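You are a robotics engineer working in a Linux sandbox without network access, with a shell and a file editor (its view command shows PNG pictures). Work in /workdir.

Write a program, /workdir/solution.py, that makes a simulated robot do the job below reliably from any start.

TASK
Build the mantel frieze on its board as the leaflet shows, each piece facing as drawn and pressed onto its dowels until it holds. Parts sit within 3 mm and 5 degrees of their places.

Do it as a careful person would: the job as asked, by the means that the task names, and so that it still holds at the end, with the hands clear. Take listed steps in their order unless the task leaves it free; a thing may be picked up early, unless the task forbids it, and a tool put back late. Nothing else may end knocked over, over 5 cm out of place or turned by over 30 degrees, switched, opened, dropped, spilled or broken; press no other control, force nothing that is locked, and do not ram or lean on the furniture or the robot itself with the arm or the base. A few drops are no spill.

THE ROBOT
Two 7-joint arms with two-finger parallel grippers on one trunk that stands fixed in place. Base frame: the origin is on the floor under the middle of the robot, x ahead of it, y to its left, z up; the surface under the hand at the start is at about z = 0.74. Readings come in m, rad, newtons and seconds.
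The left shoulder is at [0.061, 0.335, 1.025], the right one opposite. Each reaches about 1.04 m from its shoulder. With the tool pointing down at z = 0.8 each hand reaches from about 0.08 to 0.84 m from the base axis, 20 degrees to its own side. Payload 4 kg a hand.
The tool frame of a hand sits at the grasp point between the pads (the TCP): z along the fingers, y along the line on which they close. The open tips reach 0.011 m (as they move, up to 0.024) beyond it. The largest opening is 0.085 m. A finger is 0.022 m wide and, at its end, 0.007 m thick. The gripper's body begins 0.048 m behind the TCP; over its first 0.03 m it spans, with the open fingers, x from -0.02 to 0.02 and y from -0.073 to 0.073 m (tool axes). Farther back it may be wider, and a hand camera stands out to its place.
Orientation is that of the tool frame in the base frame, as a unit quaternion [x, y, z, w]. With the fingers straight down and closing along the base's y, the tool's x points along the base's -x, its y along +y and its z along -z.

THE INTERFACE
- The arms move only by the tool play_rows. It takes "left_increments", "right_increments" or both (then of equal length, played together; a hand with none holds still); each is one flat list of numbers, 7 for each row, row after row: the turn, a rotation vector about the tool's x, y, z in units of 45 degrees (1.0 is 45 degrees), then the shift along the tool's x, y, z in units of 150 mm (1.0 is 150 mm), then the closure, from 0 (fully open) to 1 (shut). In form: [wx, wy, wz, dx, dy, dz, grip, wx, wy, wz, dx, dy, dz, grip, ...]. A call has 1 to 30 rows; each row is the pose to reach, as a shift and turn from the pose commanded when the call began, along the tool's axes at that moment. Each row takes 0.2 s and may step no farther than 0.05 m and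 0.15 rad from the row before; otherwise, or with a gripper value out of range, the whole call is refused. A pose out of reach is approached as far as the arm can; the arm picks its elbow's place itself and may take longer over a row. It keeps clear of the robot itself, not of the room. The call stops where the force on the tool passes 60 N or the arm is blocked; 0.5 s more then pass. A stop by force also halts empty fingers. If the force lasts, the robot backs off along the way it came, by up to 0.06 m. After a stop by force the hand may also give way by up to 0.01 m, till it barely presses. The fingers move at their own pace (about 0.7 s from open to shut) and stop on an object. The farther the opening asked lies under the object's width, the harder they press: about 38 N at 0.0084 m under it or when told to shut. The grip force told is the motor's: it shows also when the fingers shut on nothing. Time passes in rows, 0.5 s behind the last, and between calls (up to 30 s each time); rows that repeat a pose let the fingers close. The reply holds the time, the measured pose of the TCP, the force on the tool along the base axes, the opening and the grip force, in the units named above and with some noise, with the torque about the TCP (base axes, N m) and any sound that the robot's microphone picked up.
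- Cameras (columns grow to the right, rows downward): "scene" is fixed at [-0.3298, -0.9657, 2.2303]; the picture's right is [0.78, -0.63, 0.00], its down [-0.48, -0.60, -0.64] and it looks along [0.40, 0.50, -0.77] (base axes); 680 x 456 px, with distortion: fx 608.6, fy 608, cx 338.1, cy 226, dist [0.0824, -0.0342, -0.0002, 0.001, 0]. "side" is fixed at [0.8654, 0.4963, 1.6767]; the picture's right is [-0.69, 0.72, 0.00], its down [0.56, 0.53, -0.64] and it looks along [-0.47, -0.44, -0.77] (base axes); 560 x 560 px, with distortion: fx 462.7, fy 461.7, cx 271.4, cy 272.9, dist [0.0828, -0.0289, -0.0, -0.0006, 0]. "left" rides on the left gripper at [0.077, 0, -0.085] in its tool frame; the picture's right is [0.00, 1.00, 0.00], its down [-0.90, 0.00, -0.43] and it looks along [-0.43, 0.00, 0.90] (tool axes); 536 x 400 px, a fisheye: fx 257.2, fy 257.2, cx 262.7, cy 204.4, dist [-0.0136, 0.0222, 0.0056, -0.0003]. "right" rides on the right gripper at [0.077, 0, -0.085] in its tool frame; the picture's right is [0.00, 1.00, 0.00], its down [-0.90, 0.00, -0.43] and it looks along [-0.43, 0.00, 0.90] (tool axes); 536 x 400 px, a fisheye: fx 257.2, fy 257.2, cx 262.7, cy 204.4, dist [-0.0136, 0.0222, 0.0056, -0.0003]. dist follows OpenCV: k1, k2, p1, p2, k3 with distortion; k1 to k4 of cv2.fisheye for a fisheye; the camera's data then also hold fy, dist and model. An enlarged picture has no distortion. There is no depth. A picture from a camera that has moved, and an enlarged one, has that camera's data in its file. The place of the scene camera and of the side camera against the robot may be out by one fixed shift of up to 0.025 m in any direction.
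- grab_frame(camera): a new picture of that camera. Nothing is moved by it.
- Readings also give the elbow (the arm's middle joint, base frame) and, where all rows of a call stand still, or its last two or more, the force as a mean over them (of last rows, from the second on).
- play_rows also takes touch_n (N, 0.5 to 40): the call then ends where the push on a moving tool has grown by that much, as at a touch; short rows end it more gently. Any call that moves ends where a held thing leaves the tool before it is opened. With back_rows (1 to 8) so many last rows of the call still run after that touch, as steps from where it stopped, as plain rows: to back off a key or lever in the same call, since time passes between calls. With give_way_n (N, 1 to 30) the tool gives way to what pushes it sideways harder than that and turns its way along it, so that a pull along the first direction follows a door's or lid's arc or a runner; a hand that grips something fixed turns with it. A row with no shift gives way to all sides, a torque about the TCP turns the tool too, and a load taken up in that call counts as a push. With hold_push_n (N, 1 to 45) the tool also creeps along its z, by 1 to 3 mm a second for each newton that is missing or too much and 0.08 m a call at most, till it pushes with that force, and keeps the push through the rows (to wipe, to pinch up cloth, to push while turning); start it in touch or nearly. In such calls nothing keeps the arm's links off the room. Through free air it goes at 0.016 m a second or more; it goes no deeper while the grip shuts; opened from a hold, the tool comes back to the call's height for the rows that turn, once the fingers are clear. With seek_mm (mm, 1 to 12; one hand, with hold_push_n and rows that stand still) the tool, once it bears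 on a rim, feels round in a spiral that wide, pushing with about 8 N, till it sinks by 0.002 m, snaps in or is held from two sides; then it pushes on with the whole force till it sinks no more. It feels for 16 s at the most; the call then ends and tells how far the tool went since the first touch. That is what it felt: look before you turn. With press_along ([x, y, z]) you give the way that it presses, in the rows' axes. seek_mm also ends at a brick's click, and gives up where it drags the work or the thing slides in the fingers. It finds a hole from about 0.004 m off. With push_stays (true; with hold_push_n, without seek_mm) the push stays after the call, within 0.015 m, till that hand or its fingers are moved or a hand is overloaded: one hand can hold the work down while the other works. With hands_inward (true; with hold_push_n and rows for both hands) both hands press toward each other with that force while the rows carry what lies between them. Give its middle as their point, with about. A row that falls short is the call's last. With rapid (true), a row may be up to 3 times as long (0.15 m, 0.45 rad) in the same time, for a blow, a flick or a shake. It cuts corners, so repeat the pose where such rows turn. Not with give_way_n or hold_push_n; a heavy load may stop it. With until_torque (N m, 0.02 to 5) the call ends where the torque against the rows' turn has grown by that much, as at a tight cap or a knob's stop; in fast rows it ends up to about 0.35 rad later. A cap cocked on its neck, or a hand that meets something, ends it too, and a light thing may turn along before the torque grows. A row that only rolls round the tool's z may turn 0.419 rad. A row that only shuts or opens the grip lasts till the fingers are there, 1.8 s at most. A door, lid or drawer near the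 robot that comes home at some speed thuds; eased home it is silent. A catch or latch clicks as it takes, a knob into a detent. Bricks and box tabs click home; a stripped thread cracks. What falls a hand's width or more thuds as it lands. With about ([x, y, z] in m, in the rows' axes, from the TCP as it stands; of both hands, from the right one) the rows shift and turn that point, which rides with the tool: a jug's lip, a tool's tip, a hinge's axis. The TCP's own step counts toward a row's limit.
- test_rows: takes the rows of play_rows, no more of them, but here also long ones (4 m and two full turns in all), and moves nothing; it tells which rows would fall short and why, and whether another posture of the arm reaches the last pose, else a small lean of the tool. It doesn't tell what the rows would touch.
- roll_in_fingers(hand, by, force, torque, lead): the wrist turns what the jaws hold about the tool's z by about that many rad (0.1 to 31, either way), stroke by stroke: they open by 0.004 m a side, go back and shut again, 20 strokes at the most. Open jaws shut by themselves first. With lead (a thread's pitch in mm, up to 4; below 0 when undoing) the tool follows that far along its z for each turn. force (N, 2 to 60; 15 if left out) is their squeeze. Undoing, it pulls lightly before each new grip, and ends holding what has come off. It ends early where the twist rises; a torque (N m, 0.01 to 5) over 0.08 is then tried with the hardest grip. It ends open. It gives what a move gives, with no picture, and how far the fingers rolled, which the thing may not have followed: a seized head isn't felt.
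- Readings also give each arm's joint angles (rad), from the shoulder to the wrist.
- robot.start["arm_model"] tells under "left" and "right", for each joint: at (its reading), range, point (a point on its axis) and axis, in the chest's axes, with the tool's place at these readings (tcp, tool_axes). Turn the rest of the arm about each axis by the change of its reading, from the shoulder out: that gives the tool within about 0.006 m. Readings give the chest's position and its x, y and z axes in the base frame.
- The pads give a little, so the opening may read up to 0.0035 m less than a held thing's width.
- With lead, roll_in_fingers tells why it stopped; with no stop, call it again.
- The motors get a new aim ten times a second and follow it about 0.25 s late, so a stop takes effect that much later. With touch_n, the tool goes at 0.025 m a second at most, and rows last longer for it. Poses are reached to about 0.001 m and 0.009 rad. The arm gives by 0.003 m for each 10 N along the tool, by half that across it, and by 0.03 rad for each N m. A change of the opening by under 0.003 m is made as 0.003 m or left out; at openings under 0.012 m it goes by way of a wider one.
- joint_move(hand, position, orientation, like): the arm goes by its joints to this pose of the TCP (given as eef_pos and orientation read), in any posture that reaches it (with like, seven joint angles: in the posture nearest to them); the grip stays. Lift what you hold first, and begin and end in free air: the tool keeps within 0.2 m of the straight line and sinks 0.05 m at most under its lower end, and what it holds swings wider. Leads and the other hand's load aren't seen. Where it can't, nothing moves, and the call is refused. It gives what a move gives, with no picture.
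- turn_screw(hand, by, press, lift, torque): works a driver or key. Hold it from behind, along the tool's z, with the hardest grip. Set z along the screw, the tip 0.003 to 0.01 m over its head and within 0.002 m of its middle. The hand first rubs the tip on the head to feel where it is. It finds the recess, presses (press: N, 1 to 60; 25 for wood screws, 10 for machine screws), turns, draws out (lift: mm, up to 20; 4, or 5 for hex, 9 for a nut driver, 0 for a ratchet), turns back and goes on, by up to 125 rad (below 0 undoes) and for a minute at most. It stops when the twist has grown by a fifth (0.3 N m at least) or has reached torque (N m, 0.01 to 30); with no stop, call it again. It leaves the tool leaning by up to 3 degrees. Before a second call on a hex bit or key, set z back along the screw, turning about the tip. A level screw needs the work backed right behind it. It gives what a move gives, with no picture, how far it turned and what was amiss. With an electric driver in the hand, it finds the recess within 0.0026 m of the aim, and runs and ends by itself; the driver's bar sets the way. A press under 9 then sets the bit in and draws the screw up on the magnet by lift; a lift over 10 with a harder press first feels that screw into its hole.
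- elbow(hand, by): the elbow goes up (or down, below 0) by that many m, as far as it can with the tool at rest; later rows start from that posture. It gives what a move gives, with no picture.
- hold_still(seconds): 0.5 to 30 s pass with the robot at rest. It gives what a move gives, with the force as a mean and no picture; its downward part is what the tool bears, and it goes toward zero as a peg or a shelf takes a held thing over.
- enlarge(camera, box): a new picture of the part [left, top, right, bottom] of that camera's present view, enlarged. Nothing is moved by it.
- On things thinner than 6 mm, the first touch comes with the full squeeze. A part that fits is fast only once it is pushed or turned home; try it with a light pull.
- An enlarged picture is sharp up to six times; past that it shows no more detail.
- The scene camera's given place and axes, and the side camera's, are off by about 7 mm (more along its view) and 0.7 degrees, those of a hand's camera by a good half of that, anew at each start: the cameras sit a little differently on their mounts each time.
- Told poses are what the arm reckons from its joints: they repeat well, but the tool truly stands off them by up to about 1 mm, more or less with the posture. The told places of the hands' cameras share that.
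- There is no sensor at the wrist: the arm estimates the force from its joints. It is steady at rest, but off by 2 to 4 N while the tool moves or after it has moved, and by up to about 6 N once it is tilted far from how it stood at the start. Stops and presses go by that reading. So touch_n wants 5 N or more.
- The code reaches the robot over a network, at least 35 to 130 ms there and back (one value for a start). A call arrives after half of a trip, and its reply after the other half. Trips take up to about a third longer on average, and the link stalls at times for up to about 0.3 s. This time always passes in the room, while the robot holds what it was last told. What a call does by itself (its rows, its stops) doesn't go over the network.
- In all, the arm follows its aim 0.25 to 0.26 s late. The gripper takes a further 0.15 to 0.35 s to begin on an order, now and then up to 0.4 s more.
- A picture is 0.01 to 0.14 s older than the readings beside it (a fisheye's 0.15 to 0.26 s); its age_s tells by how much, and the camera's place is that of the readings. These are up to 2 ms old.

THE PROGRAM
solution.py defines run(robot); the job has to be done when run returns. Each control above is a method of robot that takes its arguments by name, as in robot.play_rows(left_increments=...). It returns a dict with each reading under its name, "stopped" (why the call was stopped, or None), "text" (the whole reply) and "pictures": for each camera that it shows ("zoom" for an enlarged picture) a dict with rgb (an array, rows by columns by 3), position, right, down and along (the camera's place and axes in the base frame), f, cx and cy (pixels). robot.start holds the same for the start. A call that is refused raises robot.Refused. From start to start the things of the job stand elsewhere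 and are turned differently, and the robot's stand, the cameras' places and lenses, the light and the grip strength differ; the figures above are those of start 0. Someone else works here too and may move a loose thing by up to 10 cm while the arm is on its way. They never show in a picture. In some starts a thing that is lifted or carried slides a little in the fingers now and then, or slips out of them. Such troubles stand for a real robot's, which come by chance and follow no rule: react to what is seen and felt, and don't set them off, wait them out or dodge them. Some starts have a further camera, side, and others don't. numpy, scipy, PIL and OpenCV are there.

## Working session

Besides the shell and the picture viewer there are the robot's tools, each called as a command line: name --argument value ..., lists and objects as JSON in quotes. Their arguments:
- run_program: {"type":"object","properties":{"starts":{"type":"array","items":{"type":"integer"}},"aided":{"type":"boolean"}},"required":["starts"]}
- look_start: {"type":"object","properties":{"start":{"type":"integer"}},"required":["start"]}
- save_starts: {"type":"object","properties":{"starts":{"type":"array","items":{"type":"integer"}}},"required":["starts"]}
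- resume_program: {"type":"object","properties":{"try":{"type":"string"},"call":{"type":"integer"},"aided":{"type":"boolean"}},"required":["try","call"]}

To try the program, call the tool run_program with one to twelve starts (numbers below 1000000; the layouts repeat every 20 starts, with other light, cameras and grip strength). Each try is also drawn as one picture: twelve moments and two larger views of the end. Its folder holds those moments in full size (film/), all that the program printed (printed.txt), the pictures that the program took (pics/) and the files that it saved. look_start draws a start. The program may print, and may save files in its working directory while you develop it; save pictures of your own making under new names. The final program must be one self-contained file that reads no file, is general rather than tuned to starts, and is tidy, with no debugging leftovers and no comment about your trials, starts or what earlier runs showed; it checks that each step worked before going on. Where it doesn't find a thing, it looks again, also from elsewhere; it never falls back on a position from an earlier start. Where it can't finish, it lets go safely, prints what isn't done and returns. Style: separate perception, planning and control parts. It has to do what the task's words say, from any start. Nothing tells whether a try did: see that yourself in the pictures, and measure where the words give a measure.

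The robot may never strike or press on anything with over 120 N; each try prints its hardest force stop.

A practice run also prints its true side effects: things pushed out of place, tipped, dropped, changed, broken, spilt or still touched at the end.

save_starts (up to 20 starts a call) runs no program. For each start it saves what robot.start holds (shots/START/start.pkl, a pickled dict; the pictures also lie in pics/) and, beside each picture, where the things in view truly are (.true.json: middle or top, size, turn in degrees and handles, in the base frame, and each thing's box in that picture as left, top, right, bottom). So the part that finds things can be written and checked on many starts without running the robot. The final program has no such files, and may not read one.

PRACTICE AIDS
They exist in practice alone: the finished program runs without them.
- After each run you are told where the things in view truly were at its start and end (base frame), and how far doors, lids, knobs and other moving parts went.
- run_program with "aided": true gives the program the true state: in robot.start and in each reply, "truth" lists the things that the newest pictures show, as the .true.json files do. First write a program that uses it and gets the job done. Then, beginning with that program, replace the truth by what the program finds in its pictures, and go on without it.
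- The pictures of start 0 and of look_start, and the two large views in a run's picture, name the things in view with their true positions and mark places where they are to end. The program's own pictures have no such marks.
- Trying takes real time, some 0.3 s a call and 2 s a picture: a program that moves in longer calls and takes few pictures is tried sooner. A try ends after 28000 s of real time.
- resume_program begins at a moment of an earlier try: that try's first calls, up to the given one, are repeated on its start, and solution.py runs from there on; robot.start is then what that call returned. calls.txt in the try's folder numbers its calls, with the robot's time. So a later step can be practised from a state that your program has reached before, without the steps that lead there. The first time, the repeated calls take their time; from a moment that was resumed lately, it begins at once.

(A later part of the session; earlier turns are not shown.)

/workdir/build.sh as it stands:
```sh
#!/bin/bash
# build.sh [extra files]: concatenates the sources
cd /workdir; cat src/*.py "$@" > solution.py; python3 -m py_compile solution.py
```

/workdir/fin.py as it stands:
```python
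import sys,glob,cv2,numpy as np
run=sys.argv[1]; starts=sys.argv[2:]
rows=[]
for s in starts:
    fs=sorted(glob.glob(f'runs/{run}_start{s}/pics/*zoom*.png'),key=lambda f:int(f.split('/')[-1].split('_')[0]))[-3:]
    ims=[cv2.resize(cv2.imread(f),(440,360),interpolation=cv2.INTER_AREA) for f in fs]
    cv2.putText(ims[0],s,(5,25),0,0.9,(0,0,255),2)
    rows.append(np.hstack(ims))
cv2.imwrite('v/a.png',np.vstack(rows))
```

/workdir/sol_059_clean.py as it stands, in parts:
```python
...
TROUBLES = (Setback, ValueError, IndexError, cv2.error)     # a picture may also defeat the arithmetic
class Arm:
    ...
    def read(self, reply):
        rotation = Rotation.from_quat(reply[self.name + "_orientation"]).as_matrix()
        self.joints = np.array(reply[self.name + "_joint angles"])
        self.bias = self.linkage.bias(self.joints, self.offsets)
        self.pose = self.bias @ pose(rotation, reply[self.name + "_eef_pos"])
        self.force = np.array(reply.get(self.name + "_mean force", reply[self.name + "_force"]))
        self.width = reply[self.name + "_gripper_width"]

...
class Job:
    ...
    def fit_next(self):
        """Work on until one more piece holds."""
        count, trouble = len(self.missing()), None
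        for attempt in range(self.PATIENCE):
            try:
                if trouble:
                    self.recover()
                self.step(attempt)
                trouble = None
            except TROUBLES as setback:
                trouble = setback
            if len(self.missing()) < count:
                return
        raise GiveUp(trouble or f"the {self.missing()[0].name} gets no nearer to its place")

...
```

View /workdir/v/b.png

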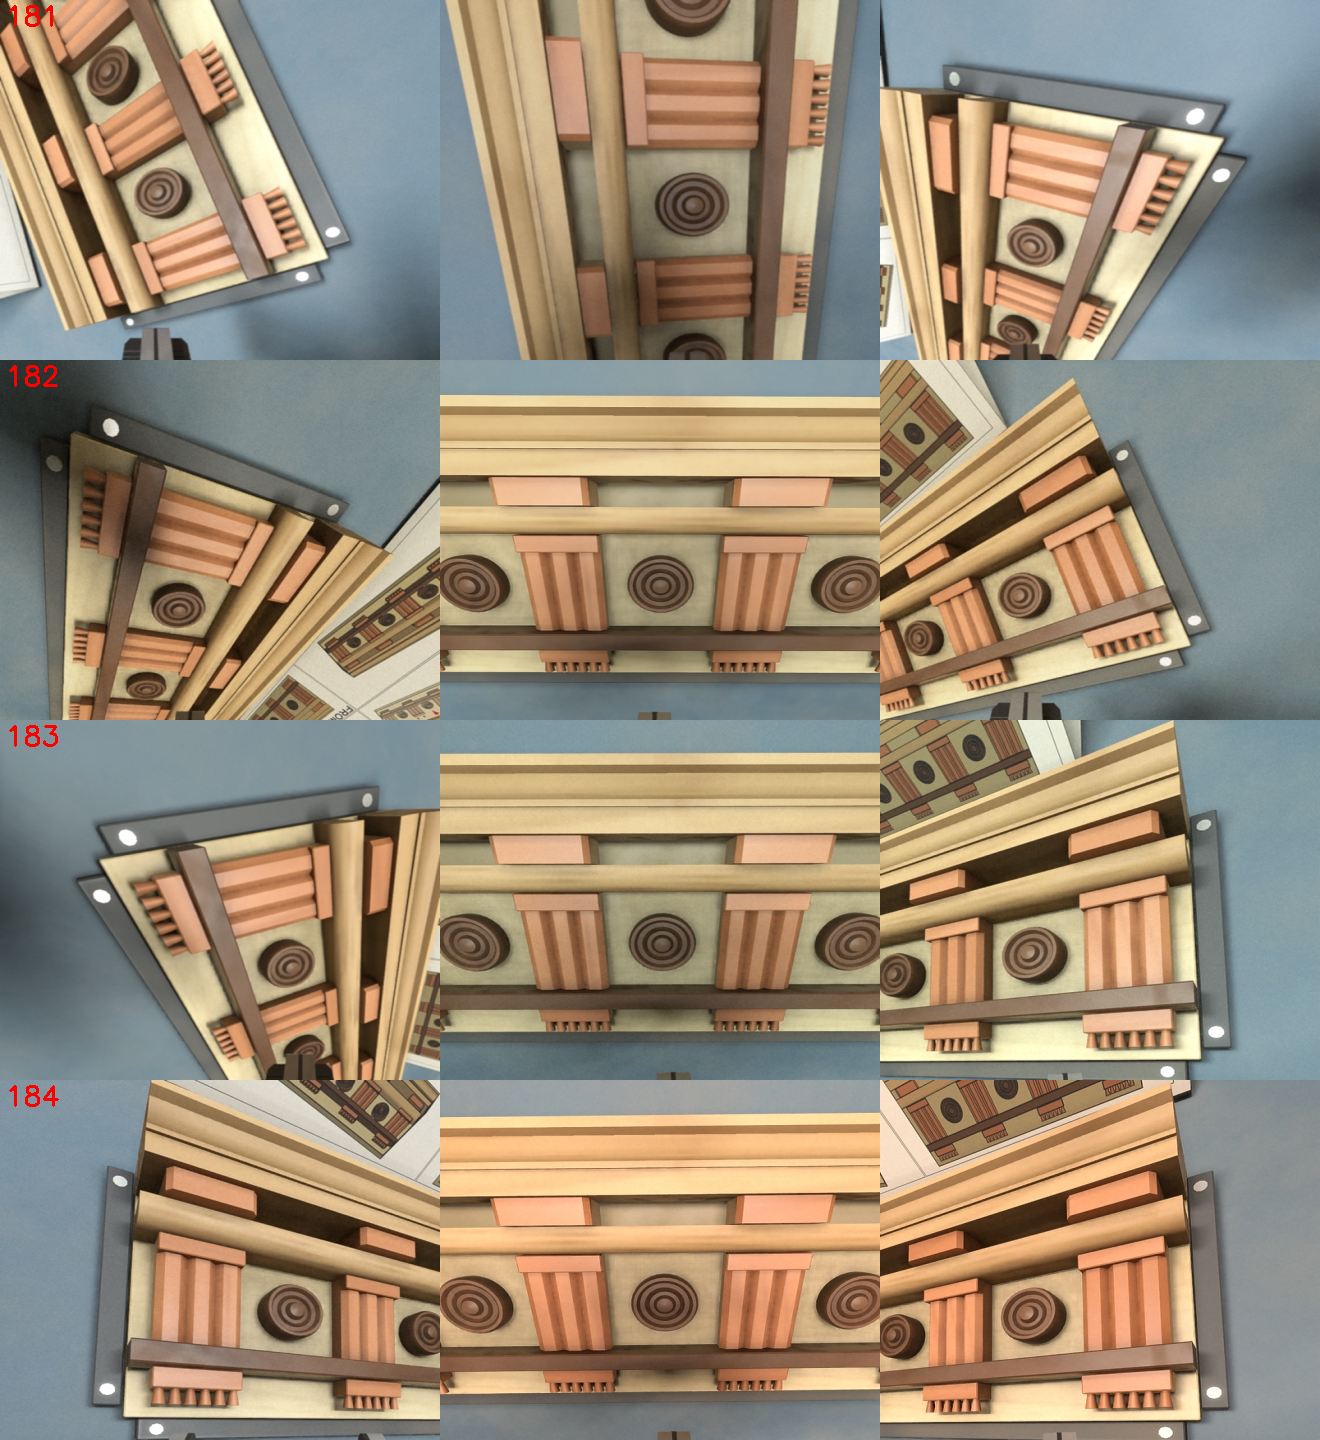

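View /workdir/v/a.png

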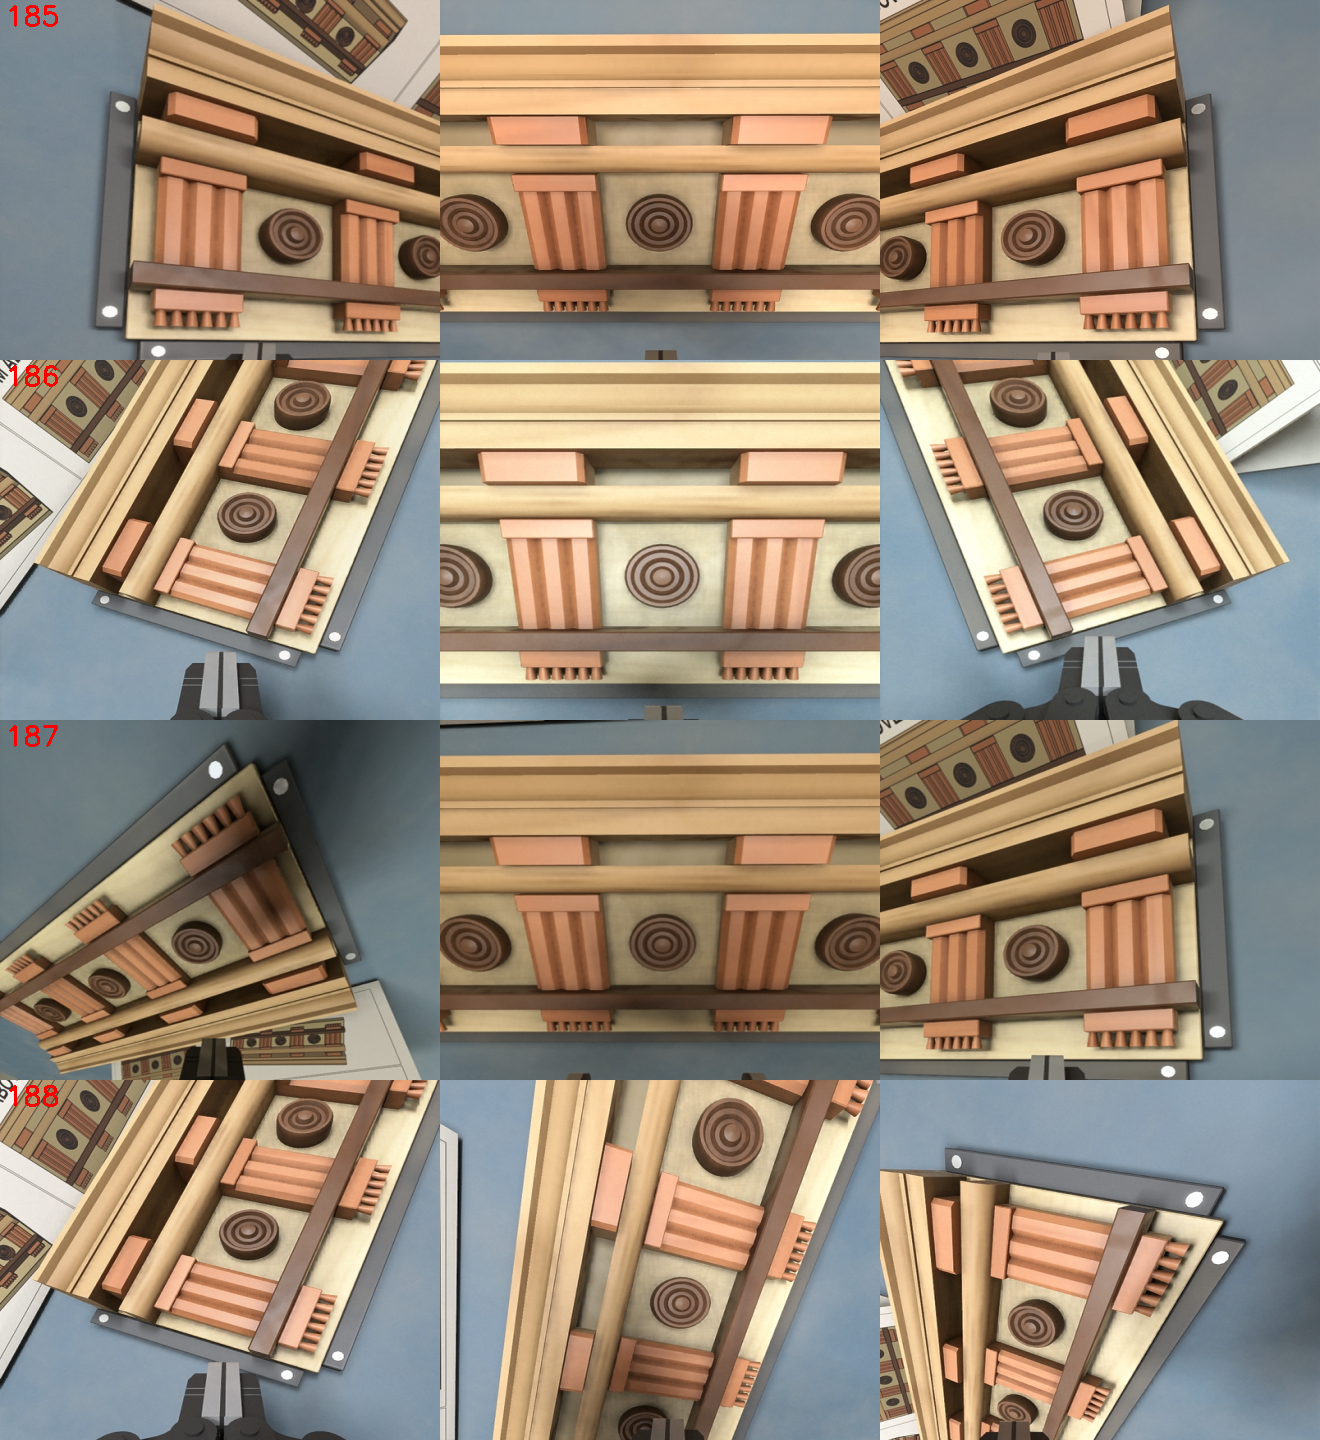

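```bash
cd /workdir && python3 - <<'E'
p='src/70_job.py'; s=open(p).read()
old='''            except TROUBLES as setback:
                trouble = setback
'''
new='''            except TROUBLES as setback:
                print(f"Setback: {setback}.")
                trouble = setback
'''
assert s.count(old)==1
open(p,'w').write(s.replace(old,new))
E
./build.sh; diff solution.py sol_059_clean.py
```

```text
2829d2828
<                 print(f"Setback: {setback}.")
```

run_program --starts '[189,190,191,192,193,194,195,196,197,198,199,200]'

```text
start 189: the program ran to its end; ended at 1715 s after 840 calls; force stops 0; side effects: none; picture: runs/060_start189/film.png
truly, at the start (base frame, m): grooved block middle [0.595, 0.34, 0.748], turned 112.0 degrees; grooved block middle [0.583, 0.433, 0.748], turned 143.0 degrees; grooved block middle [0.413, 0.421, 0.748], turned -8.0 degrees; grooved block middle [0.689, 0.473, 0.748], turned -14.0 degrees; round rosette middle [0.333, 0.374, 0.747], turned -123.0 degrees; round rosette middle [0.438, 0.547, 0.747], turned 95.0 degrees; round rosette middle [0.333, 0.551, 0.747], turned 125.0 degrees; dark flat band middle [0.329, 0.05, 0.751], turned -88.0 degrees; toothed strip middle [0.404, -0.35, 0.748], turned 116.0 degrees; toothed strip middle [0.62, -0.365, 0.748], turned -88.0 degrees; toothed strip middle [0.505, -0.342, 0.748], turned 119.0 degrees; toothed strip middle [0.306, -0.304, 0.748], turned 22.0 degrees; rounded moulding middle [0.378, 0.066, 0.753], turned -90.0 degrees; tall block middle [0.444, -0.248, 0.747], turned -90.0 degrees; tall block middle [0.636, -0.264, 0.747], turned 90.0 degrees; tall block middle [0.351, -0.23, 0.747], turned 72.0 degrees
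truly, at the end (base frame, m): grooved block middle [0.552, -0.13, 0.767], turned -90.0 degrees; grooved block middle [0.552, 0.23, 0.767], turned -90.0 degrees; grooved block middle [0.552, -0.01, 0.767], turned -90.0 degrees; grooved block middle [0.552, 0.11, 0.767], turned -90.0 degrees; round rosette middle [0.552, 0.05, 0.765], turned -178.0 degrees; round rosette middle [0.552, 0.17, 0.765], turned 66.0 degrees; round rosette middle [0.552, -0.07, 0.765], turned 74.0 degrees; dark flat band middle [0.509, 0.05, 0.769], turned -90.0 degrees; toothed strip middle [0.49, 0.11, 0.766], turned -90.0 degrees; toothed strip middle [0.49, 0.23, 0.766], turned -90.0 degrees; toothed strip middle [0.49, -0.01, 0.766], turned -90.0 degrees; toothed strip middle [0.49, -0.13, 0.766], turned -90.0 degrees; rounded moulding middle [0.596, 0.05, 0.771], turned -90.0 degrees; tall block middle [0.611, 0.23, 0.775], turned -90.0 degrees; tall block middle [0.611, -0.13, 0.775], turned -90.0 degrees; tall block middle [0.611, -0.01, 0.775], turned -90.0 degrees
Setback: the grooved block slipped out of the fingers.
Setback: the grooved block slipped out of the fingers.
Setback: the grooved block slipped out of the fingers.
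Setback: the tall block is not where it was.
The frieze is built: every piece holds, and is seen in its place.

start 190: the program ran to its end; ended at 1524 s after 794 calls; force stops 0; side effects: none; picture: runs/060_start190/film.png
truly, at the start (base frame, m): grooved block middle [0.798, 0.355, 0.748], turned 97.0 degrees; grooved block middle [0.462, 0.475, 0.748], turned -83.0 degrees; grooved block middle [0.601, 0.29, 0.748], turned -64.0 degrees; grooved block middle [0.735, 0.253, 0.748], turned 56.0 degrees; round rosette middle [0.473, 0.255, 0.747], turned -31.0 degrees; round rosette middle [0.495, 0.367, 0.747], turned 47.0 degrees; round rosette middle [0.649, 0.458, 0.747], turned -85.0 degrees; dark flat band middle [0.41, -0.04, 0.751], turned -88.0 degrees; toothed strip middle [0.835, -0.316, 0.748], turned 95.0 degrees; toothed strip middle [0.663, -0.459, 0.748], turned 174.0 degrees; toothed strip middle [0.439, -0.363, 0.748], turned 88.0 degrees; toothed strip middle [0.501, -0.455, 0.748], turned 127.0 degrees; rounded moulding middle [0.456, -0.103, 0.753], turned -91.0 degrees; tall block middle [0.669, -0.385, 0.747], turned -3.0 degrees; tall block middle [0.516, -0.322, 0.747], turned -44.0 degrees; tall block middle [0.58, -0.411, 0.747], turned 133.0 degrees
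truly, at the end (base frame, m): grooved block middle [0.652, -0.11, 0.767], turned -90.0 degrees; grooved block middle [0.652, -0.23, 0.767], turned -90.0 degrees; grooved block middle [0.652, 0.01, 0.767], turned -90.0 degrees; grooved block middle [0.652, 0.13, 0.767], turned -90.0 degrees; round rosette middle [0.652, -0.05, 0.765], turned -59.0 degrees; round rosette middle [0.652, 0.07, 0.765], turned 47.0 degrees; round rosette middle [0.652, -0.17, 0.765], turned -113.0 degrees; dark flat band middle [0.609, -0.05, 0.769], turned -90.0 degrees; toothed strip middle [0.59, 0.13, 0.766], turned -90.0 degrees; toothed strip middle [0.59, -0.23, 0.766], turned -90.0 degrees; toothed strip middle [0.59, 0.01, 0.766], turned -90.0 degrees; toothed strip middle [0.59, -0.11, 0.766], turned -90.0 degrees; rounded moulding middle [0.696, -0.05, 0.771], turned -90.0 degrees; tall block middle [0.711, 0.01, 0.775], turned -90.0 degrees; tall block middle [0.711, -0.23, 0.775], turned 90.0 degrees; tall block middle [0.711, -0.11, 0.775], turned -90.0 degrees
Setback: the rosette is not where it was.
The frieze is built: every piece holds, and is seen in its place.

start 191: the program ran to its end; ended at 1479 s after 777 calls; force stops 0; side effects: none; picture: runs/060_start191/film.png
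truly, at the start (base frame, m): grooved block middle [0.394, 0.506, 0.748], turned 54.0 degrees; grooved block middle [0.491, 0.285, 0.748], turned 118.0 degrees; grooved block middle [0.843, 0.28, 0.748], turned -3.0 degrees; grooved block middle [0.728, 0.441, 0.748], turned -179.0 degrees; round rosette middle [0.532, 0.465, 0.747], turned -150.0 degrees; round rosette middle [0.47, 0.365, 0.747], turned 88.0 degrees; round rosette middle [0.377, 0.335, 0.747], turned 80.0 degrees; dark flat band middle [0.386, 0.024, 0.751], turned 90.0 degrees; toothed strip middle [0.649, -0.371, 0.748], turned 86.0 degrees; toothed strip middle [0.61, -0.294, 0.748], turned 140.0 degrees; toothed strip middle [0.549, -0.375, 0.748], turned 133.0 degrees; toothed strip middle [0.722, -0.369, 0.748], turned -118.0 degrees; rounded moulding middle [0.416, 0.0, 0.753], turned -90.0 degrees; tall block middle [0.706, -0.262, 0.747], turned 42.0 degrees; tall block middle [0.836, -0.325, 0.747], turned 24.0 degrees; tall block middle [0.423, -0.516, 0.747], turned 89.0 degrees
truly, at the end (base frame, m): grooved block middle [0.602, -0.06, 0.767], turned -90.0 degrees; grooved block middle [0.602, 0.18, 0.767], turned -90.0 degrees; grooved block middle [0.602, -0.18, 0.767], turned -90.0 degrees; grooved block middle [0.602, 0.06, 0.767], turned -90.0 degrees; round rosette middle [0.602, 0.12, 0.765], turned 147.0 degrees; round rosette middle [0.602, 0.0, 0.765], turned 52.0 degrees; round rosette middle [0.602, -0.12, 0.765], turned 83.0 degrees; dark flat band middle [0.559, 0.0, 0.769], turned 90.0 degrees; toothed strip middle [0.54, -0.06, 0.766], turned -90.0 degrees; toothed strip middle [0.54, 0.06, 0.766], turned -90.0 degrees; toothed strip middle [0.54, 0.18, 0.766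], turned -90.0 degrees; toothed strip middle [0.54, -0.18, 0.766], turned -90.0 degrees; rounded moulding middle [0.646, 0.0, 0.771], turned -90.0 degrees; tall block middle [0.661, -0.18, 0.775], turned 90.0 degrees; tall block middle [0.661, -0.06, 0.775], turned 90.0 degrees; tall block middle [0.661, 0.18, 0.775], turned 90.0 degrees
Setback: the rosette slipped out of the fingers.
Setback: the dark band slipped out of the fingers.
The frieze is built: every piece holds, and is seen in its place.

start 192: the program ran to its end; ended at 1453 s after 739 calls; force stops 0; side effects: none; picture: runs/060_start192/film.png
truly, at the start (base frame, m): grooved block middle [0.493, 0.369, 0.748], turned 14.0 degrees; grooved block middle [0.462, 0.284, 0.748], turned 100.0 degrees; grooved block middle [0.549, 0.494, 0.748], turned 8.0 degrees; grooved block middle [0.643, 0.313, 0.748], turned 23.0 degrees; round rosette middle [0.422, 0.461, 0.747], turned 81.0 degrees; round rosette middle [0.39, 0.372, 0.747], turned -17.0 degrees; round rosette middle [0.671, 0.422, 0.747], turned 148.0 degrees; dark flat band middle [0.31, 0.024, 0.751], turned -92.0 degrees; toothed strip middle [0.553, -0.381, 0.748], turned -41.0 degrees; toothed strip middle [0.369, -0.499, 0.748], turned 96.0 degrees; toothed strip middle [0.473, -0.364, 0.748], turned 90.0 degrees; toothed strip middle [0.414, -0.291, 0.748], turned 141.0 degrees; rounded moulding middle [0.368, 0.018, 0.753], turned -93.0 degrees; tall block middle [0.345, -0.394, 0.747], turned -143.0 degrees; tall block middle [0.505, -0.287, 0.747], turned -91.0 degrees; tall block middle [0.475, -0.51, 0.747], turned -178.0 degrees
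truly, at the end (base frame, m): grooved block middle [0.552, -0.06, 0.767], turned -90.0 degrees; grooved block middle [0.551, 0.18, 0.767], turned -90.0 degrees; grooved block middle [0.552, 0.06, 0.767], turned -90.0 degrees; grooved block middle [0.552, -0.18, 0.767], turned -90.0 degrees; round rosette middle [0.552, 0.0, 0.765], turned 53.0 degrees; round rosette middle [0.552, -0.12, 0.765], turned -47.0 degrees; round rosette middle [0.552, 0.12, 0.765], turned 130.0 degrees; dark flat band middle [0.509, 0.0, 0.769], turned -90.0 degrees; toothed strip middle [0.49, -0.18, 0.766], turned -90.0 degrees; toothed strip middle [0.49, -0.06, 0.766], turned -90.0 degrees; toothed strip middle [0.49, 0.06, 0.766], turned -90.0 degrees; toothed strip middle [0.49, 0.18, 0.766], turned -90.0 degrees; rounded moulding middle [0.595, 0.0, 0.771], turned -90.0 degrees; tall block middle [0.611, 0.18, 0.775], turned -90.0 degrees; tall block middle [0.611, -0.18, 0.775], turned -89.0 degrees; tall block middle [0.611, 0.06, 0.775], turned -90.0 degrees
Setback: the dark band slipped out of the fingers.
Setback: the toothed strip is not where it was.
The frieze is built: every piece holds, and is seen in its place.

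start 193: the program ran to its end; ended at 1521 s after 794 calls; force stops 0; side effects: none; picture: runs/060_start193/film.png
truly, at the start (base frame, m): grooved block middle [0.428, 0.442, 0.748], turned 136.0 degrees; grooved block middle [0.805, 0.234, 0.748], turned 103.0 degrees; grooved block middle [0.609, 0.426, 0.748], turned 30.0 degrees; grooved block middle [0.614, 0.254, 0.748], turned 1.0 degrees; round rosette middle [0.447, 0.258, 0.747], turned 58.0 degrees; round rosette middle [0.419, 0.345, 0.747], turned 113.0 degrees; round rosette middle [0.519, 0.349, 0.747], turned 128.0 degrees; dark flat band middle [0.353, -0.074, 0.751], turned -87.0 degrees; toothed strip middle [0.376, -0.503, 0.748], turned -139.0 degrees; toothed strip middle [0.613, -0.467, 0.748], turned 66.0 degrees; toothed strip middle [0.714, -0.39, 0.748], turned 108.0 degrees; toothed strip middle [0.491, -0.362, 0.748], turned 130.0 degrees; rounded moulding middle [0.415, -0.053, 0.753], turned -88.0 degrees; tall block middle [0.571, -0.364, 0.747], turned -78.0 degrees; tall block middle [0.371, -0.387, 0.747], turned 97.0 degrees; tall block middle [0.801, -0.298, 0.747], turned 115.0 degrees
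truly, at the end (base frame, m): grooved block middle [0.602, -0.11, 0.767], turned -90.0 degrees; grooved block middle [0.602, -0.23, 0.767], turned -90.0 degrees; grooved block middle [0.601, 0.13, 0.767], turned -90.0 degrees; grooved block middle [0.602, 0.01, 0.767], turned -90.0 degrees; round rosette middle [0.602, -0.17, 0.765], turned 44.0 degrees; round rosette middle [0.602, 0.07, 0.765], turned 114.0 degrees; round rosette middle [0.602, -0.05, 0.765], turned 100.0 degrees; dark flat band middle [0.559, -0.05, 0.769], turned -90.0 degrees; toothed strip middle [0.54, -0.23, 0.766], turned -90.0 degrees; toothed strip middle [0.54, 0.01, 0.766], turned -90.0 degrees; toothed strip middle [0.54, -0.11, 0.766], turned -90.0 degrees; toothed strip middle [0.54, 0.13, 0.766], turned -90.0 degrees; rounded moulding middle [0.645, -0.05, 0.771], turned -90.0 degrees; tall block middle [0.661, -0.11, 0.775], turned -90.0 degrees; tall block middle [0.661, -0.23, 0.775], turned 90.0 degrees; tall block middle [0.661, 0.13, 0.775], turned 90.0 degrees
Setback: the grooved block slipped out of the fingers.
The frieze is built: every piece holds, and is seen in its place.

start 194: the program ran to its end; ended at 1486 s after 776 calls; force stops 0; side effects: none; picture: runs/060_start194/film.png
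truly, at the start (base frame, m): grooved block middle [0.438, 0.384, 0.748], turned 138.0 degrees; grooved block middle [0.559, 0.31, 0.748], turned 55.0 degrees; grooved block middle [0.659, 0.352, 0.748], turned 177.0 degrees; grooved block middle [0.823, 0.256, 0.748], turned 116.0 degrees; round rosette middle [0.376, 0.502, 0.747], turned -74.0 degrees; round rosette middle [0.467, 0.257, 0.747], turned 161.0 degrees; round rosette middle [0.495, 0.491, 0.747], turned 42.0 degrees; dark flat band middle [0.366, 0.008, 0.751], turned -92.0 degrees; toothed strip middle [0.516, -0.332, 0.748], turned -13.0 degrees; toothed strip middle [0.541, -0.394, 0.748], turned -89.0 degrees; toothed strip middle [0.614, -0.291, 0.748], turned 104.0 degrees; toothed strip middle [0.655, -0.459, 0.748], turned -162.0 degrees; rounded moulding middle [0.407, -0.008, 0.753], turned -90.0 degrees; tall block middle [0.366, -0.409, 0.747], turned 21.0 degrees; tall block middle [0.826, -0.277, 0.747], turned -10.0 degrees; tall block middle [0.702, -0.322, 0.747], turned -78.0 degrees
truly, at the end (base frame, m): grooved block middle [0.602, -0.18, 0.767], turned -90.0 degrees; grooved block middle [0.602, -0.06, 0.767], turned -90.0 degrees; grooved block middle [0.602, 0.18, 0.767], turned -90.0 degrees; grooved block middle [0.602, 0.06, 0.767], turned -90.0 degrees; round rosette middle [0.602, 0.0, 0.765], turned -104.0 degrees; round rosette middle [0.602, -0.12, 0.765], turned 134.0 degrees; round rosette middle [0.602, 0.12, 0.765], turned 6.0 degrees; dark flat band middle [0.559, 0.0, 0.769], turned -90.0 degrees; toothed strip middle [0.54, -0.18, 0.766], turned -90.0 degrees; toothed strip middle [0.54, -0.06, 0.766], turned -90.0 degrees; toothed strip middle [0.54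, 0.06, 0.766], turned -90.0 degrees; toothed strip middle [0.54, 0.18, 0.766], turned -90.0 degrees; rounded moulding middle [0.646, 0.0, 0.771], turned -90.0 degrees; tall block middle [0.661, 0.18, 0.775], turned 90.0 degrees; tall block middle [0.661, 0.06, 0.775], turned 90.0 degrees; tall block middle [0.661, -0.18, 0.775], turned 90.0 degrees
Setback: the tall block slipped out of the fingers.
The frieze is built: every piece holds, and is seen in its place.

start 195: the program ran to its end; ended at 1307 s after 713 calls; force stops 0; side effects: none; picture: runs/060_start195/film.png
truly, at the start (base frame, m): grooved block middle [0.427, 0.287, 0.748], turned -168.0 degrees; grooved block middle [0.513, 0.23, 0.748], turned -19.0 degrees; grooved block middle [0.761, 0.262, 0.748], turned 118.0 degrees; grooved block middle [0.659, 0.232, 0.748], turned -84.0 degrees; round rosette middle [0.563, 0.42, 0.747], turned 168.0 degrees; round rosette middle [0.674, 0.318, 0.747], turned -106.0 degrees; round rosette middle [0.529, 0.342, 0.747], turned -60.0 degrees; dark flat band middle [0.352, -0.076, 0.751], turned -88.0 degrees; toothed strip middle [0.484, -0.396, 0.748], turned 81.0 degrees; toothed strip middle [0.371, -0.43, 0.748], turned -178.0 degrees; toothed strip middle [0.467, -0.491, 0.748], turned 11.0 degrees; toothed strip middle [0.629, -0.338, 0.748], turned 28.0 degrees; rounded moulding middle [0.414, -0.082, 0.753], turned -92.0 degrees; tall block middle [0.702, -0.538, 0.747], turned -178.0 degrees; tall block middle [0.378, -0.372, 0.747], turned 62.0 degrees; tall block middle [0.734, 0.016, 0.757], turned 96.0 degrees
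truly, at the end (base frame, m): grooved block middle [0.602, 0.13, 0.767], turned -90.0 degrees; grooved block middle [0.602, 0.01, 0.767], turned -90.0 degrees; grooved block middle [0.602, -0.23, 0.767], turned -90.0 degrees; grooved block middle [0.602, -0.11, 0.767], turned -90.0 degrees; round rosette middle [0.602, 0.07, 0.765], turned 134.0 degrees; round rosette middle [0.602, -0.17, 0.765], turned -136.0 degrees; round rosette middle [0.602, -0.05, 0.765], turned -92.0 degrees; dark flat band middle [0.559, -0.05, 0.769], turned -90.0 degrees; toothed strip middle [0.54, 0.13, 0.766], turned -90.0 degrees; toothed strip middle [0.54, 0.01, 0.766], turned -90.0 degrees; toothed strip middle [0.54, -0.23, 0.766], turned -90.0 degrees; toothed strip middle [0.54, -0.11, 0.766], turned -90.0 degrees; rounded moulding middle [0.646, -0.05, 0.771], turned -90.0 degrees; tall block middle [0.661, 0.01, 0.775], turned -90.0 degrees; tall block middle [0.661, -0.11, 0.775], turned -90.0 degrees; tall block middle [0.661, 0.13, 0.775], turned 90.0 degrees
The frieze is built: every piece holds, and is seen in its place.

start 196: the program ran to its end; ended at 1472 s after 772 calls; force stops 0; side effects: none; picture: runs/060_start196/film.png
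truly, at the start (base frame, m): grooved block middle [0.535, 0.411, 0.748], turned -34.0 degrees; grooved block middle [0.811, 0.474, 0.748], turned 82.0 degrees; grooved block middle [0.574, 0.606, 0.748], turned 56.0 degrees; grooved block middle [0.701, 0.501, 0.748], turned 19.0 degrees; round rosette middle [0.364, 0.487, 0.747], turned 141.0 degrees; round rosette middle [0.53, 0.5, 0.747], turned -112.0 degrees; round rosette middle [0.463, 0.624, 0.747], turned -37.0 degrees; dark flat band middle [0.377, 0.108, 0.751], turned -92.0 degrees; toothed strip middle [0.47, -0.207, 0.748], turned 101.0 degrees; toothed strip middle [0.38, -0.193, 0.748], turned -148.0 degrees; toothed strip middle [0.566, -0.199, 0.748], turned 167.0 degrees; toothed strip middle [0.507, -0.281, 0.748], turned -50.0 degrees; rounded moulding middle [0.416, 0.1, 0.753], turned -90.0 degrees; tall block middle [0.388, -0.336, 0.747], turned -175.0 degrees; tall block middle [0.607, -0.346, 0.747], turned 158.0 degrees; tall block middle [0.746, -0.163, 0.747], turned 58.0 degrees
truly, at the end (base frame, m): grooved block middle [0.602, -0.08, 0.767], turned -90.0 degrees; grooved block middle [0.602, 0.28, 0.767], turned -90.0 degrees; grooved block middle [0.602, 0.04, 0.767], turned -90.0 degrees; grooved block middle [0.602, 0.16, 0.767], turned -90.0 degrees; round rosette middle [0.602, 0.1, 0.765], turned 105.0 degrees; round rosette middle [0.602, 0.22, 0.765], turned -149.0 degrees; round rosette middle [0.602, -0.02, 0.765], turned -106.0 degrees; dark flat band middle [0.56, 0.1, 0.769], turned -90.0 degrees; toothed strip middle [0.54, 0.16, 0.766], turned -90.0 degrees; toothed strip middle [0.541, 0.28, 0.766], turned -90.0 degrees; toothed strip middle [0.54, 0.04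, 0.766], turned -90.0 degrees; toothed strip middle [0.54, -0.08, 0.766], turned -90.0 degrees; rounded moulding middle [0.646, 0.1, 0.771], turned -90.0 degrees; tall block middle [0.661, 0.28, 0.775], turned 90.0 degrees; tall block middle [0.661, 0.04, 0.775], turned -90.0 degrees; tall block middle [0.661, 0.16, 0.775], turned 90.0 degrees
Setback: the grooved block is not where it was.
The frieze is built: every piece holds, and is seen in its place.

start 197: the program ran to its end; ended at 1396 s after 748 calls; force stops 0; side effects: none; picture: runs/060_start197/film.png
truly, at the start (base frame, m): grooved block middle [0.481, 0.3, 0.748], turned -166.0 degrees; grooved block middle [0.59, 0.264, 0.748], turned 46.0 degrees; grooved block middle [0.688, 0.339, 0.748], turned -99.0 degrees; grooved block middle [0.605, 0.428, 0.748], turned -172.0 degrees; round rosette middle [0.771, 0.281, 0.747], turned -77.0 degrees; round rosette middle [0.524, 0.383, 0.747], turned -23.0 degrees; round rosette middle [0.441, 0.429, 0.747], turned -177.0 degrees; dark flat band middle [0.416, -0.123, 0.751], turned -95.0 degrees; toothed strip middle [0.817, -0.331, 0.748], turned 20.0 degrees; toothed strip middle [0.604, -0.326, 0.748], turned -10.0 degrees; toothed strip middle [0.73, -0.507, 0.748], turned 48.0 degrees; toothed strip middle [0.65, -0.454, 0.748], turned -57.0 degrees; rounded moulding middle [0.467, 0.014, 0.753], turned -90.0 degrees; tall block middle [0.444, -0.428, 0.747], turned -105.0 degrees; tall block middle [0.53, -0.315, 0.747], turned 60.0 degrees; tall block middle [0.728, -0.288, 0.757], turned -1.0 degrees
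truly, at the end (base frame, m): grooved block middle [0.652, 0.129, 0.767], turned -90.0 degrees; grooved block middle [0.652, 0.009, 0.767], turned -90.0 degrees; grooved block middle [0.652, -0.231, 0.767], turned -90.0 degrees; grooved block middle [0.652, -0.111, 0.767], turned -90.0 degrees; round rosette middle [0.652, -0.051, 0.765], turned -103.0 degrees; round rosette middle [0.652, 0.069, 0.765], turned -57.0 degrees; round rosette middle [0.652, -0.171, 0.765], turned -144.0 degrees; dark flat band middle [0.609, -0.051, 0.769], turned -90.0 degrees; toothed strip middle [0.59, 0.129, 0.766], turned -90.0 degrees; toothed strip middle [0.59, -0.231, 0.766], turned -90.0 degrees; toothed strip middle [0.59, 0.009, 0.766], turned -90.0 degrees; toothed strip middle [0.59, -0.111, 0.766], turned -90.0 degrees; rounded moulding middle [0.696, -0.051, 0.771], turned -90.0 degrees; tall block middle [0.711, 0.129, 0.775], turned -90.0 degrees; tall block middle [0.711, -0.231, 0.775], turned -90.0 degrees; tall block middle [0.711, 0.009, 0.775], turned 90.0 degrees
Setback: the grooved block is not where it was.
The frieze is built: every piece holds, and is seen in its place.

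start 198: the program ran to its end; ended at 1460 s after 753 calls; force stops 0; side effects: none; picture: runs/060_start198/film.png
truly, at the start (base frame, m): grooved block middle [0.637, 0.295, 0.748], turned 64.0 degrees; grooved block middle [0.429, 0.251, 0.748], turned 165.0 degrees; grooved block middle [0.655, 0.466, 0.748], turned -84.0 degrees; grooved block middle [0.434, 0.436, 0.748], turned 121.0 degrees; round rosette middle [0.751, 0.243, 0.747], turned -145.0 degrees; round rosette middle [0.393, 0.349, 0.747], turned -119.0 degrees; round rosette middle [0.578, 0.386, 0.747], turned 16.0 degrees; dark flat band middle [0.379, -0.034, 0.751], turned -90.0 degrees; toothed strip middle [0.457, -0.38, 0.748], turned 8.0 degrees; toothed strip middle [0.772, -0.338, 0.748], turned -1.0 degrees; toothed strip middle [0.537, -0.355, 0.748], turned 1.0 degrees; toothed strip middle [0.681, -0.322, 0.748], turned 82.0 degrees; rounded moulding middle [0.416, -0.05, 0.753], turned -90.0 degrees; tall block middle [0.377, -0.308, 0.747], turned 82.0 degrees; tall block middle [0.56, -0.464, 0.747], turned -28.0 degrees; tall block middle [0.466, -0.542, 0.747], turned -64.0 degrees
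truly, at the end (base frame, m): grooved block middle [0.602, -0.23, 0.767], turned -90.0 degrees; grooved block middle [0.601, 0.13, 0.767], turned -90.0 degrees; grooved block middle [0.602, -0.11, 0.767], turned -90.0 degrees; grooved block middle [0.602, 0.01, 0.767], turned -90.0 degrees; round rosette middle [0.602, -0.17, 0.765], turned -177.0 degrees; round rosette middle [0.601, 0.07, 0.765], turned -118.0 degrees; round rosette middle [0.602, -0.05, 0.765], turned -14.0 degrees; dark flat band middle [0.559, -0.05, 0.769], turned -90.0 degrees; toothed strip middle [0.54, -0.23, 0.766], turned -90.0 degrees; toothed strip middle [0.54, 0.01, 0.766], turned -90.0 degrees; toothed strip middle [0.54, -0.11, 0.766], turned -90.0 degrees; toothed strip middle [0.54, 0.13, 0.766], turned -90.0 degrees; rounded moulding middle [0.645, -0.05, 0.771], turned -90.0 degrees; tall block middle [0.661, -0.11, 0.775], turned -90.0 degrees; tall block middle [0.661, 0.01, 0.775], turned -90.0 degrees; tall block middle [0.661, 0.13, 0.775], turned -90.0 degrees
The frieze is built: every piece holds, and is seen in its place.

start 199: the program ran to its end; ended at 1462 s after 753 calls; force stops 0; side effects: none; picture: runs/060_start199/film.png
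truly, at the start (base frame, m): grooved block middle [0.331, 0.515, 0.748], turned -38.0 degrees; grooved block middle [0.416, 0.393, 0.748], turned 171.0 degrees; grooved block middle [0.624, 0.59, 0.748], turned 12.0 degrees; grooved block middle [0.584, 0.423, 0.748], turned 90.0 degrees; round rosette middle [0.306, 0.389, 0.747], turned 109.0 degrees; round rosette middle [0.462, 0.604, 0.747], turned 1.0 degrees; round rosette middle [0.732, 0.389, 0.747], turned 85.0 degrees; dark flat band middle [0.304, 0.11, 0.751], turned -90.0 degrees; toothed strip middle [0.505, -0.407, 0.748], turned 42.0 degrees; toothed strip middle [0.38, -0.211, 0.748], turned -70.0 degrees; toothed strip middle [0.615, -0.323, 0.748], turned -157.0 degrees; toothed strip middle [0.419, -0.345, 0.748], turned 47.0 degrees; rounded moulding middle [0.366, 0.1, 0.753], turned -90.0 degrees; tall block middle [0.31, -0.18, 0.747], turned -101.0 degrees; tall block middle [0.494, -0.21, 0.747], turned 179.0 degrees; tall block middle [0.692, -0.409, 0.747], turned 88.0 degrees
truly, at the end (base frame, m): grooved block middle [0.552, -0.081, 0.767], turned -90.0 degrees; grooved block middle [0.552, 0.279, 0.767], turned -90.0 degrees; grooved block middle [0.552, 0.159, 0.767], turned -90.0 degrees; grooved block middle [0.552, 0.039, 0.767], turned -90.0 degrees; round rosette middle [0.552, 0.099, 0.765], turned 46.0 degrees; round rosette middle [0.552, -0.021, 0.765], turned -56.0 degrees; round rosette middle [0.552, 0.219, 0.765], turned 55.0 degrees; dark flat band middle [0.509, 0.099, 0.769], turned -90.0 degrees; toothed strip middle [0.49, 0.159, 0.766], turned -90.0 degrees; toothed strip middle [0.49, -0.081, 0.766], turned -90.0 degrees; toothed strip middle [0.49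, 0.279, 0.766], turned -90.0 degrees; toothed strip middle [0.49, 0.039, 0.766], turned -90.0 degrees; rounded moulding middle [0.596, 0.099, 0.771], turned -90.0 degrees; tall block middle [0.611, 0.039, 0.775], turned -89.0 degrees; tall block middle [0.611, -0.081, 0.775], turned 90.0 degrees; tall block middle [0.611, 0.159, 0.775], turned -90.0 degrees
The frieze is built: every piece holds, and is seen in its place.

start 200: the program ran to its end; ended at 1592 s after 866 calls; force stops 0; side effects: none; picture: runs/060_start200/film.png
truly, at the start (base frame, m): grooved block middle [0.431, 0.452, 0.748], turned 136.0 degrees; grooved block middle [0.504, 0.3, 0.748], turned -140.0 degrees; grooved block middle [0.604, 0.337, 0.748], turned 129.0 degrees; grooved block middle [0.641, 0.247, 0.748], turned 71.0 degrees; round rosette middle [0.4, 0.275, 0.747], turned -64.0 degrees; round rosette middle [0.327, 0.229, 0.747], turned 8.0 degrees; round rosette middle [0.354, 0.353, 0.747], turned -95.0 degrees; dark flat band middle [0.314, -0.102, 0.751], turned -86.0 degrees; toothed strip middle [0.403, -0.549, 0.748], turned -167.0 degrees; toothed strip middle [0.606, -0.428, 0.748], turned 157.0 degrees; toothed strip middle [0.514, -0.381, 0.748], turned 69.0 degrees; toothed strip middle [0.509, -0.468, 0.748], turned 102.0 degrees; rounded moulding middle [0.364, -0.044, 0.753], turned -89.0 degrees; tall block middle [0.71, -0.381, 0.747], turned 68.0 degrees; tall block middle [0.415, -0.344, 0.747], turned 162.0 degrees; tall block middle [0.403, -0.448, 0.747], turned -140.0 degrees
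truly, at the end (base frame, m): grooved block middle [0.552, -0.231, 0.767], turned -90.0 degrees; grooved block middle [0.552, 0.009, 0.767], turned -90.0 degrees; grooved block middle [0.552, 0.129, 0.767], turned -90.0 degrees; grooved block middle [0.552, -0.111, 0.767], turned -90.0 degrees; round rosette middle [0.552, 0.069, 0.765], turned -61.0 degrees; round rosette middle [0.552, -0.171, 0.765], turned -23.0 degrees; round rosette middle [0.552, -0.051, 0.765], turned -136.0 degrees; dark flat band middle [0.509, -0.051, 0.769], turned -90.0 degrees; toothed strip middle [0.49, -0.231, 0.766], turned -90.0 degrees; toothed strip middle [0.49, -0.111, 0.766], turned -90.0 degrees; toothed strip middle [0.49, 0.129, 0.766], turned -90.0 degrees; toothed strip middle [0.49, 0.009, 0.766], turned -90.0 degrees; rounded moulding middle [0.596, -0.051, 0.771], turned -90.0 degrees; tall block middle [0.611, -0.231, 0.775], turned 90.0 degrees; tall block middle [0.611, 0.009, 0.775], turned -90.0 degrees; tall block middle [0.611, 0.129, 0.775], turned -90.0 degrees
Setback: the grooved block slipped out of the fingers.
Setback: the rounded moulding slipped out of the fingers.
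The frieze is built: every piece holds, and is seen in its place.
```

```bash
cd /workdir && cp solution.py sol_060_clean.py && sed -i 's/(440,360)/(330,250)/; s/cv2.imwrite(.v\/a.png.,np.vstack(rows))/h=len(rows)\/\/2; cv2.imwrite("v\/a.png",np.hstack([np.vstack(rows[:h]),np.vstack(rows[h:])]))/' fin.py && python3 fin.py 060 189 190 191 192 193 194 195 196 197 198 199 200; ls runs/060_start200 runs/060_start200/film
```

```text
runs/060_start200:
calls.txt
film
film.png
pics
printed.txt
solution.py

runs/060_start200/film:
00_0s.png
01_50s.png
02_114s.png
03_166s.png
04_263s.png
05_367s.png
06_563s.png
07_776s.png
08_960s.png
09_1126s.png
10_1391s.png
11_1592s.png
```

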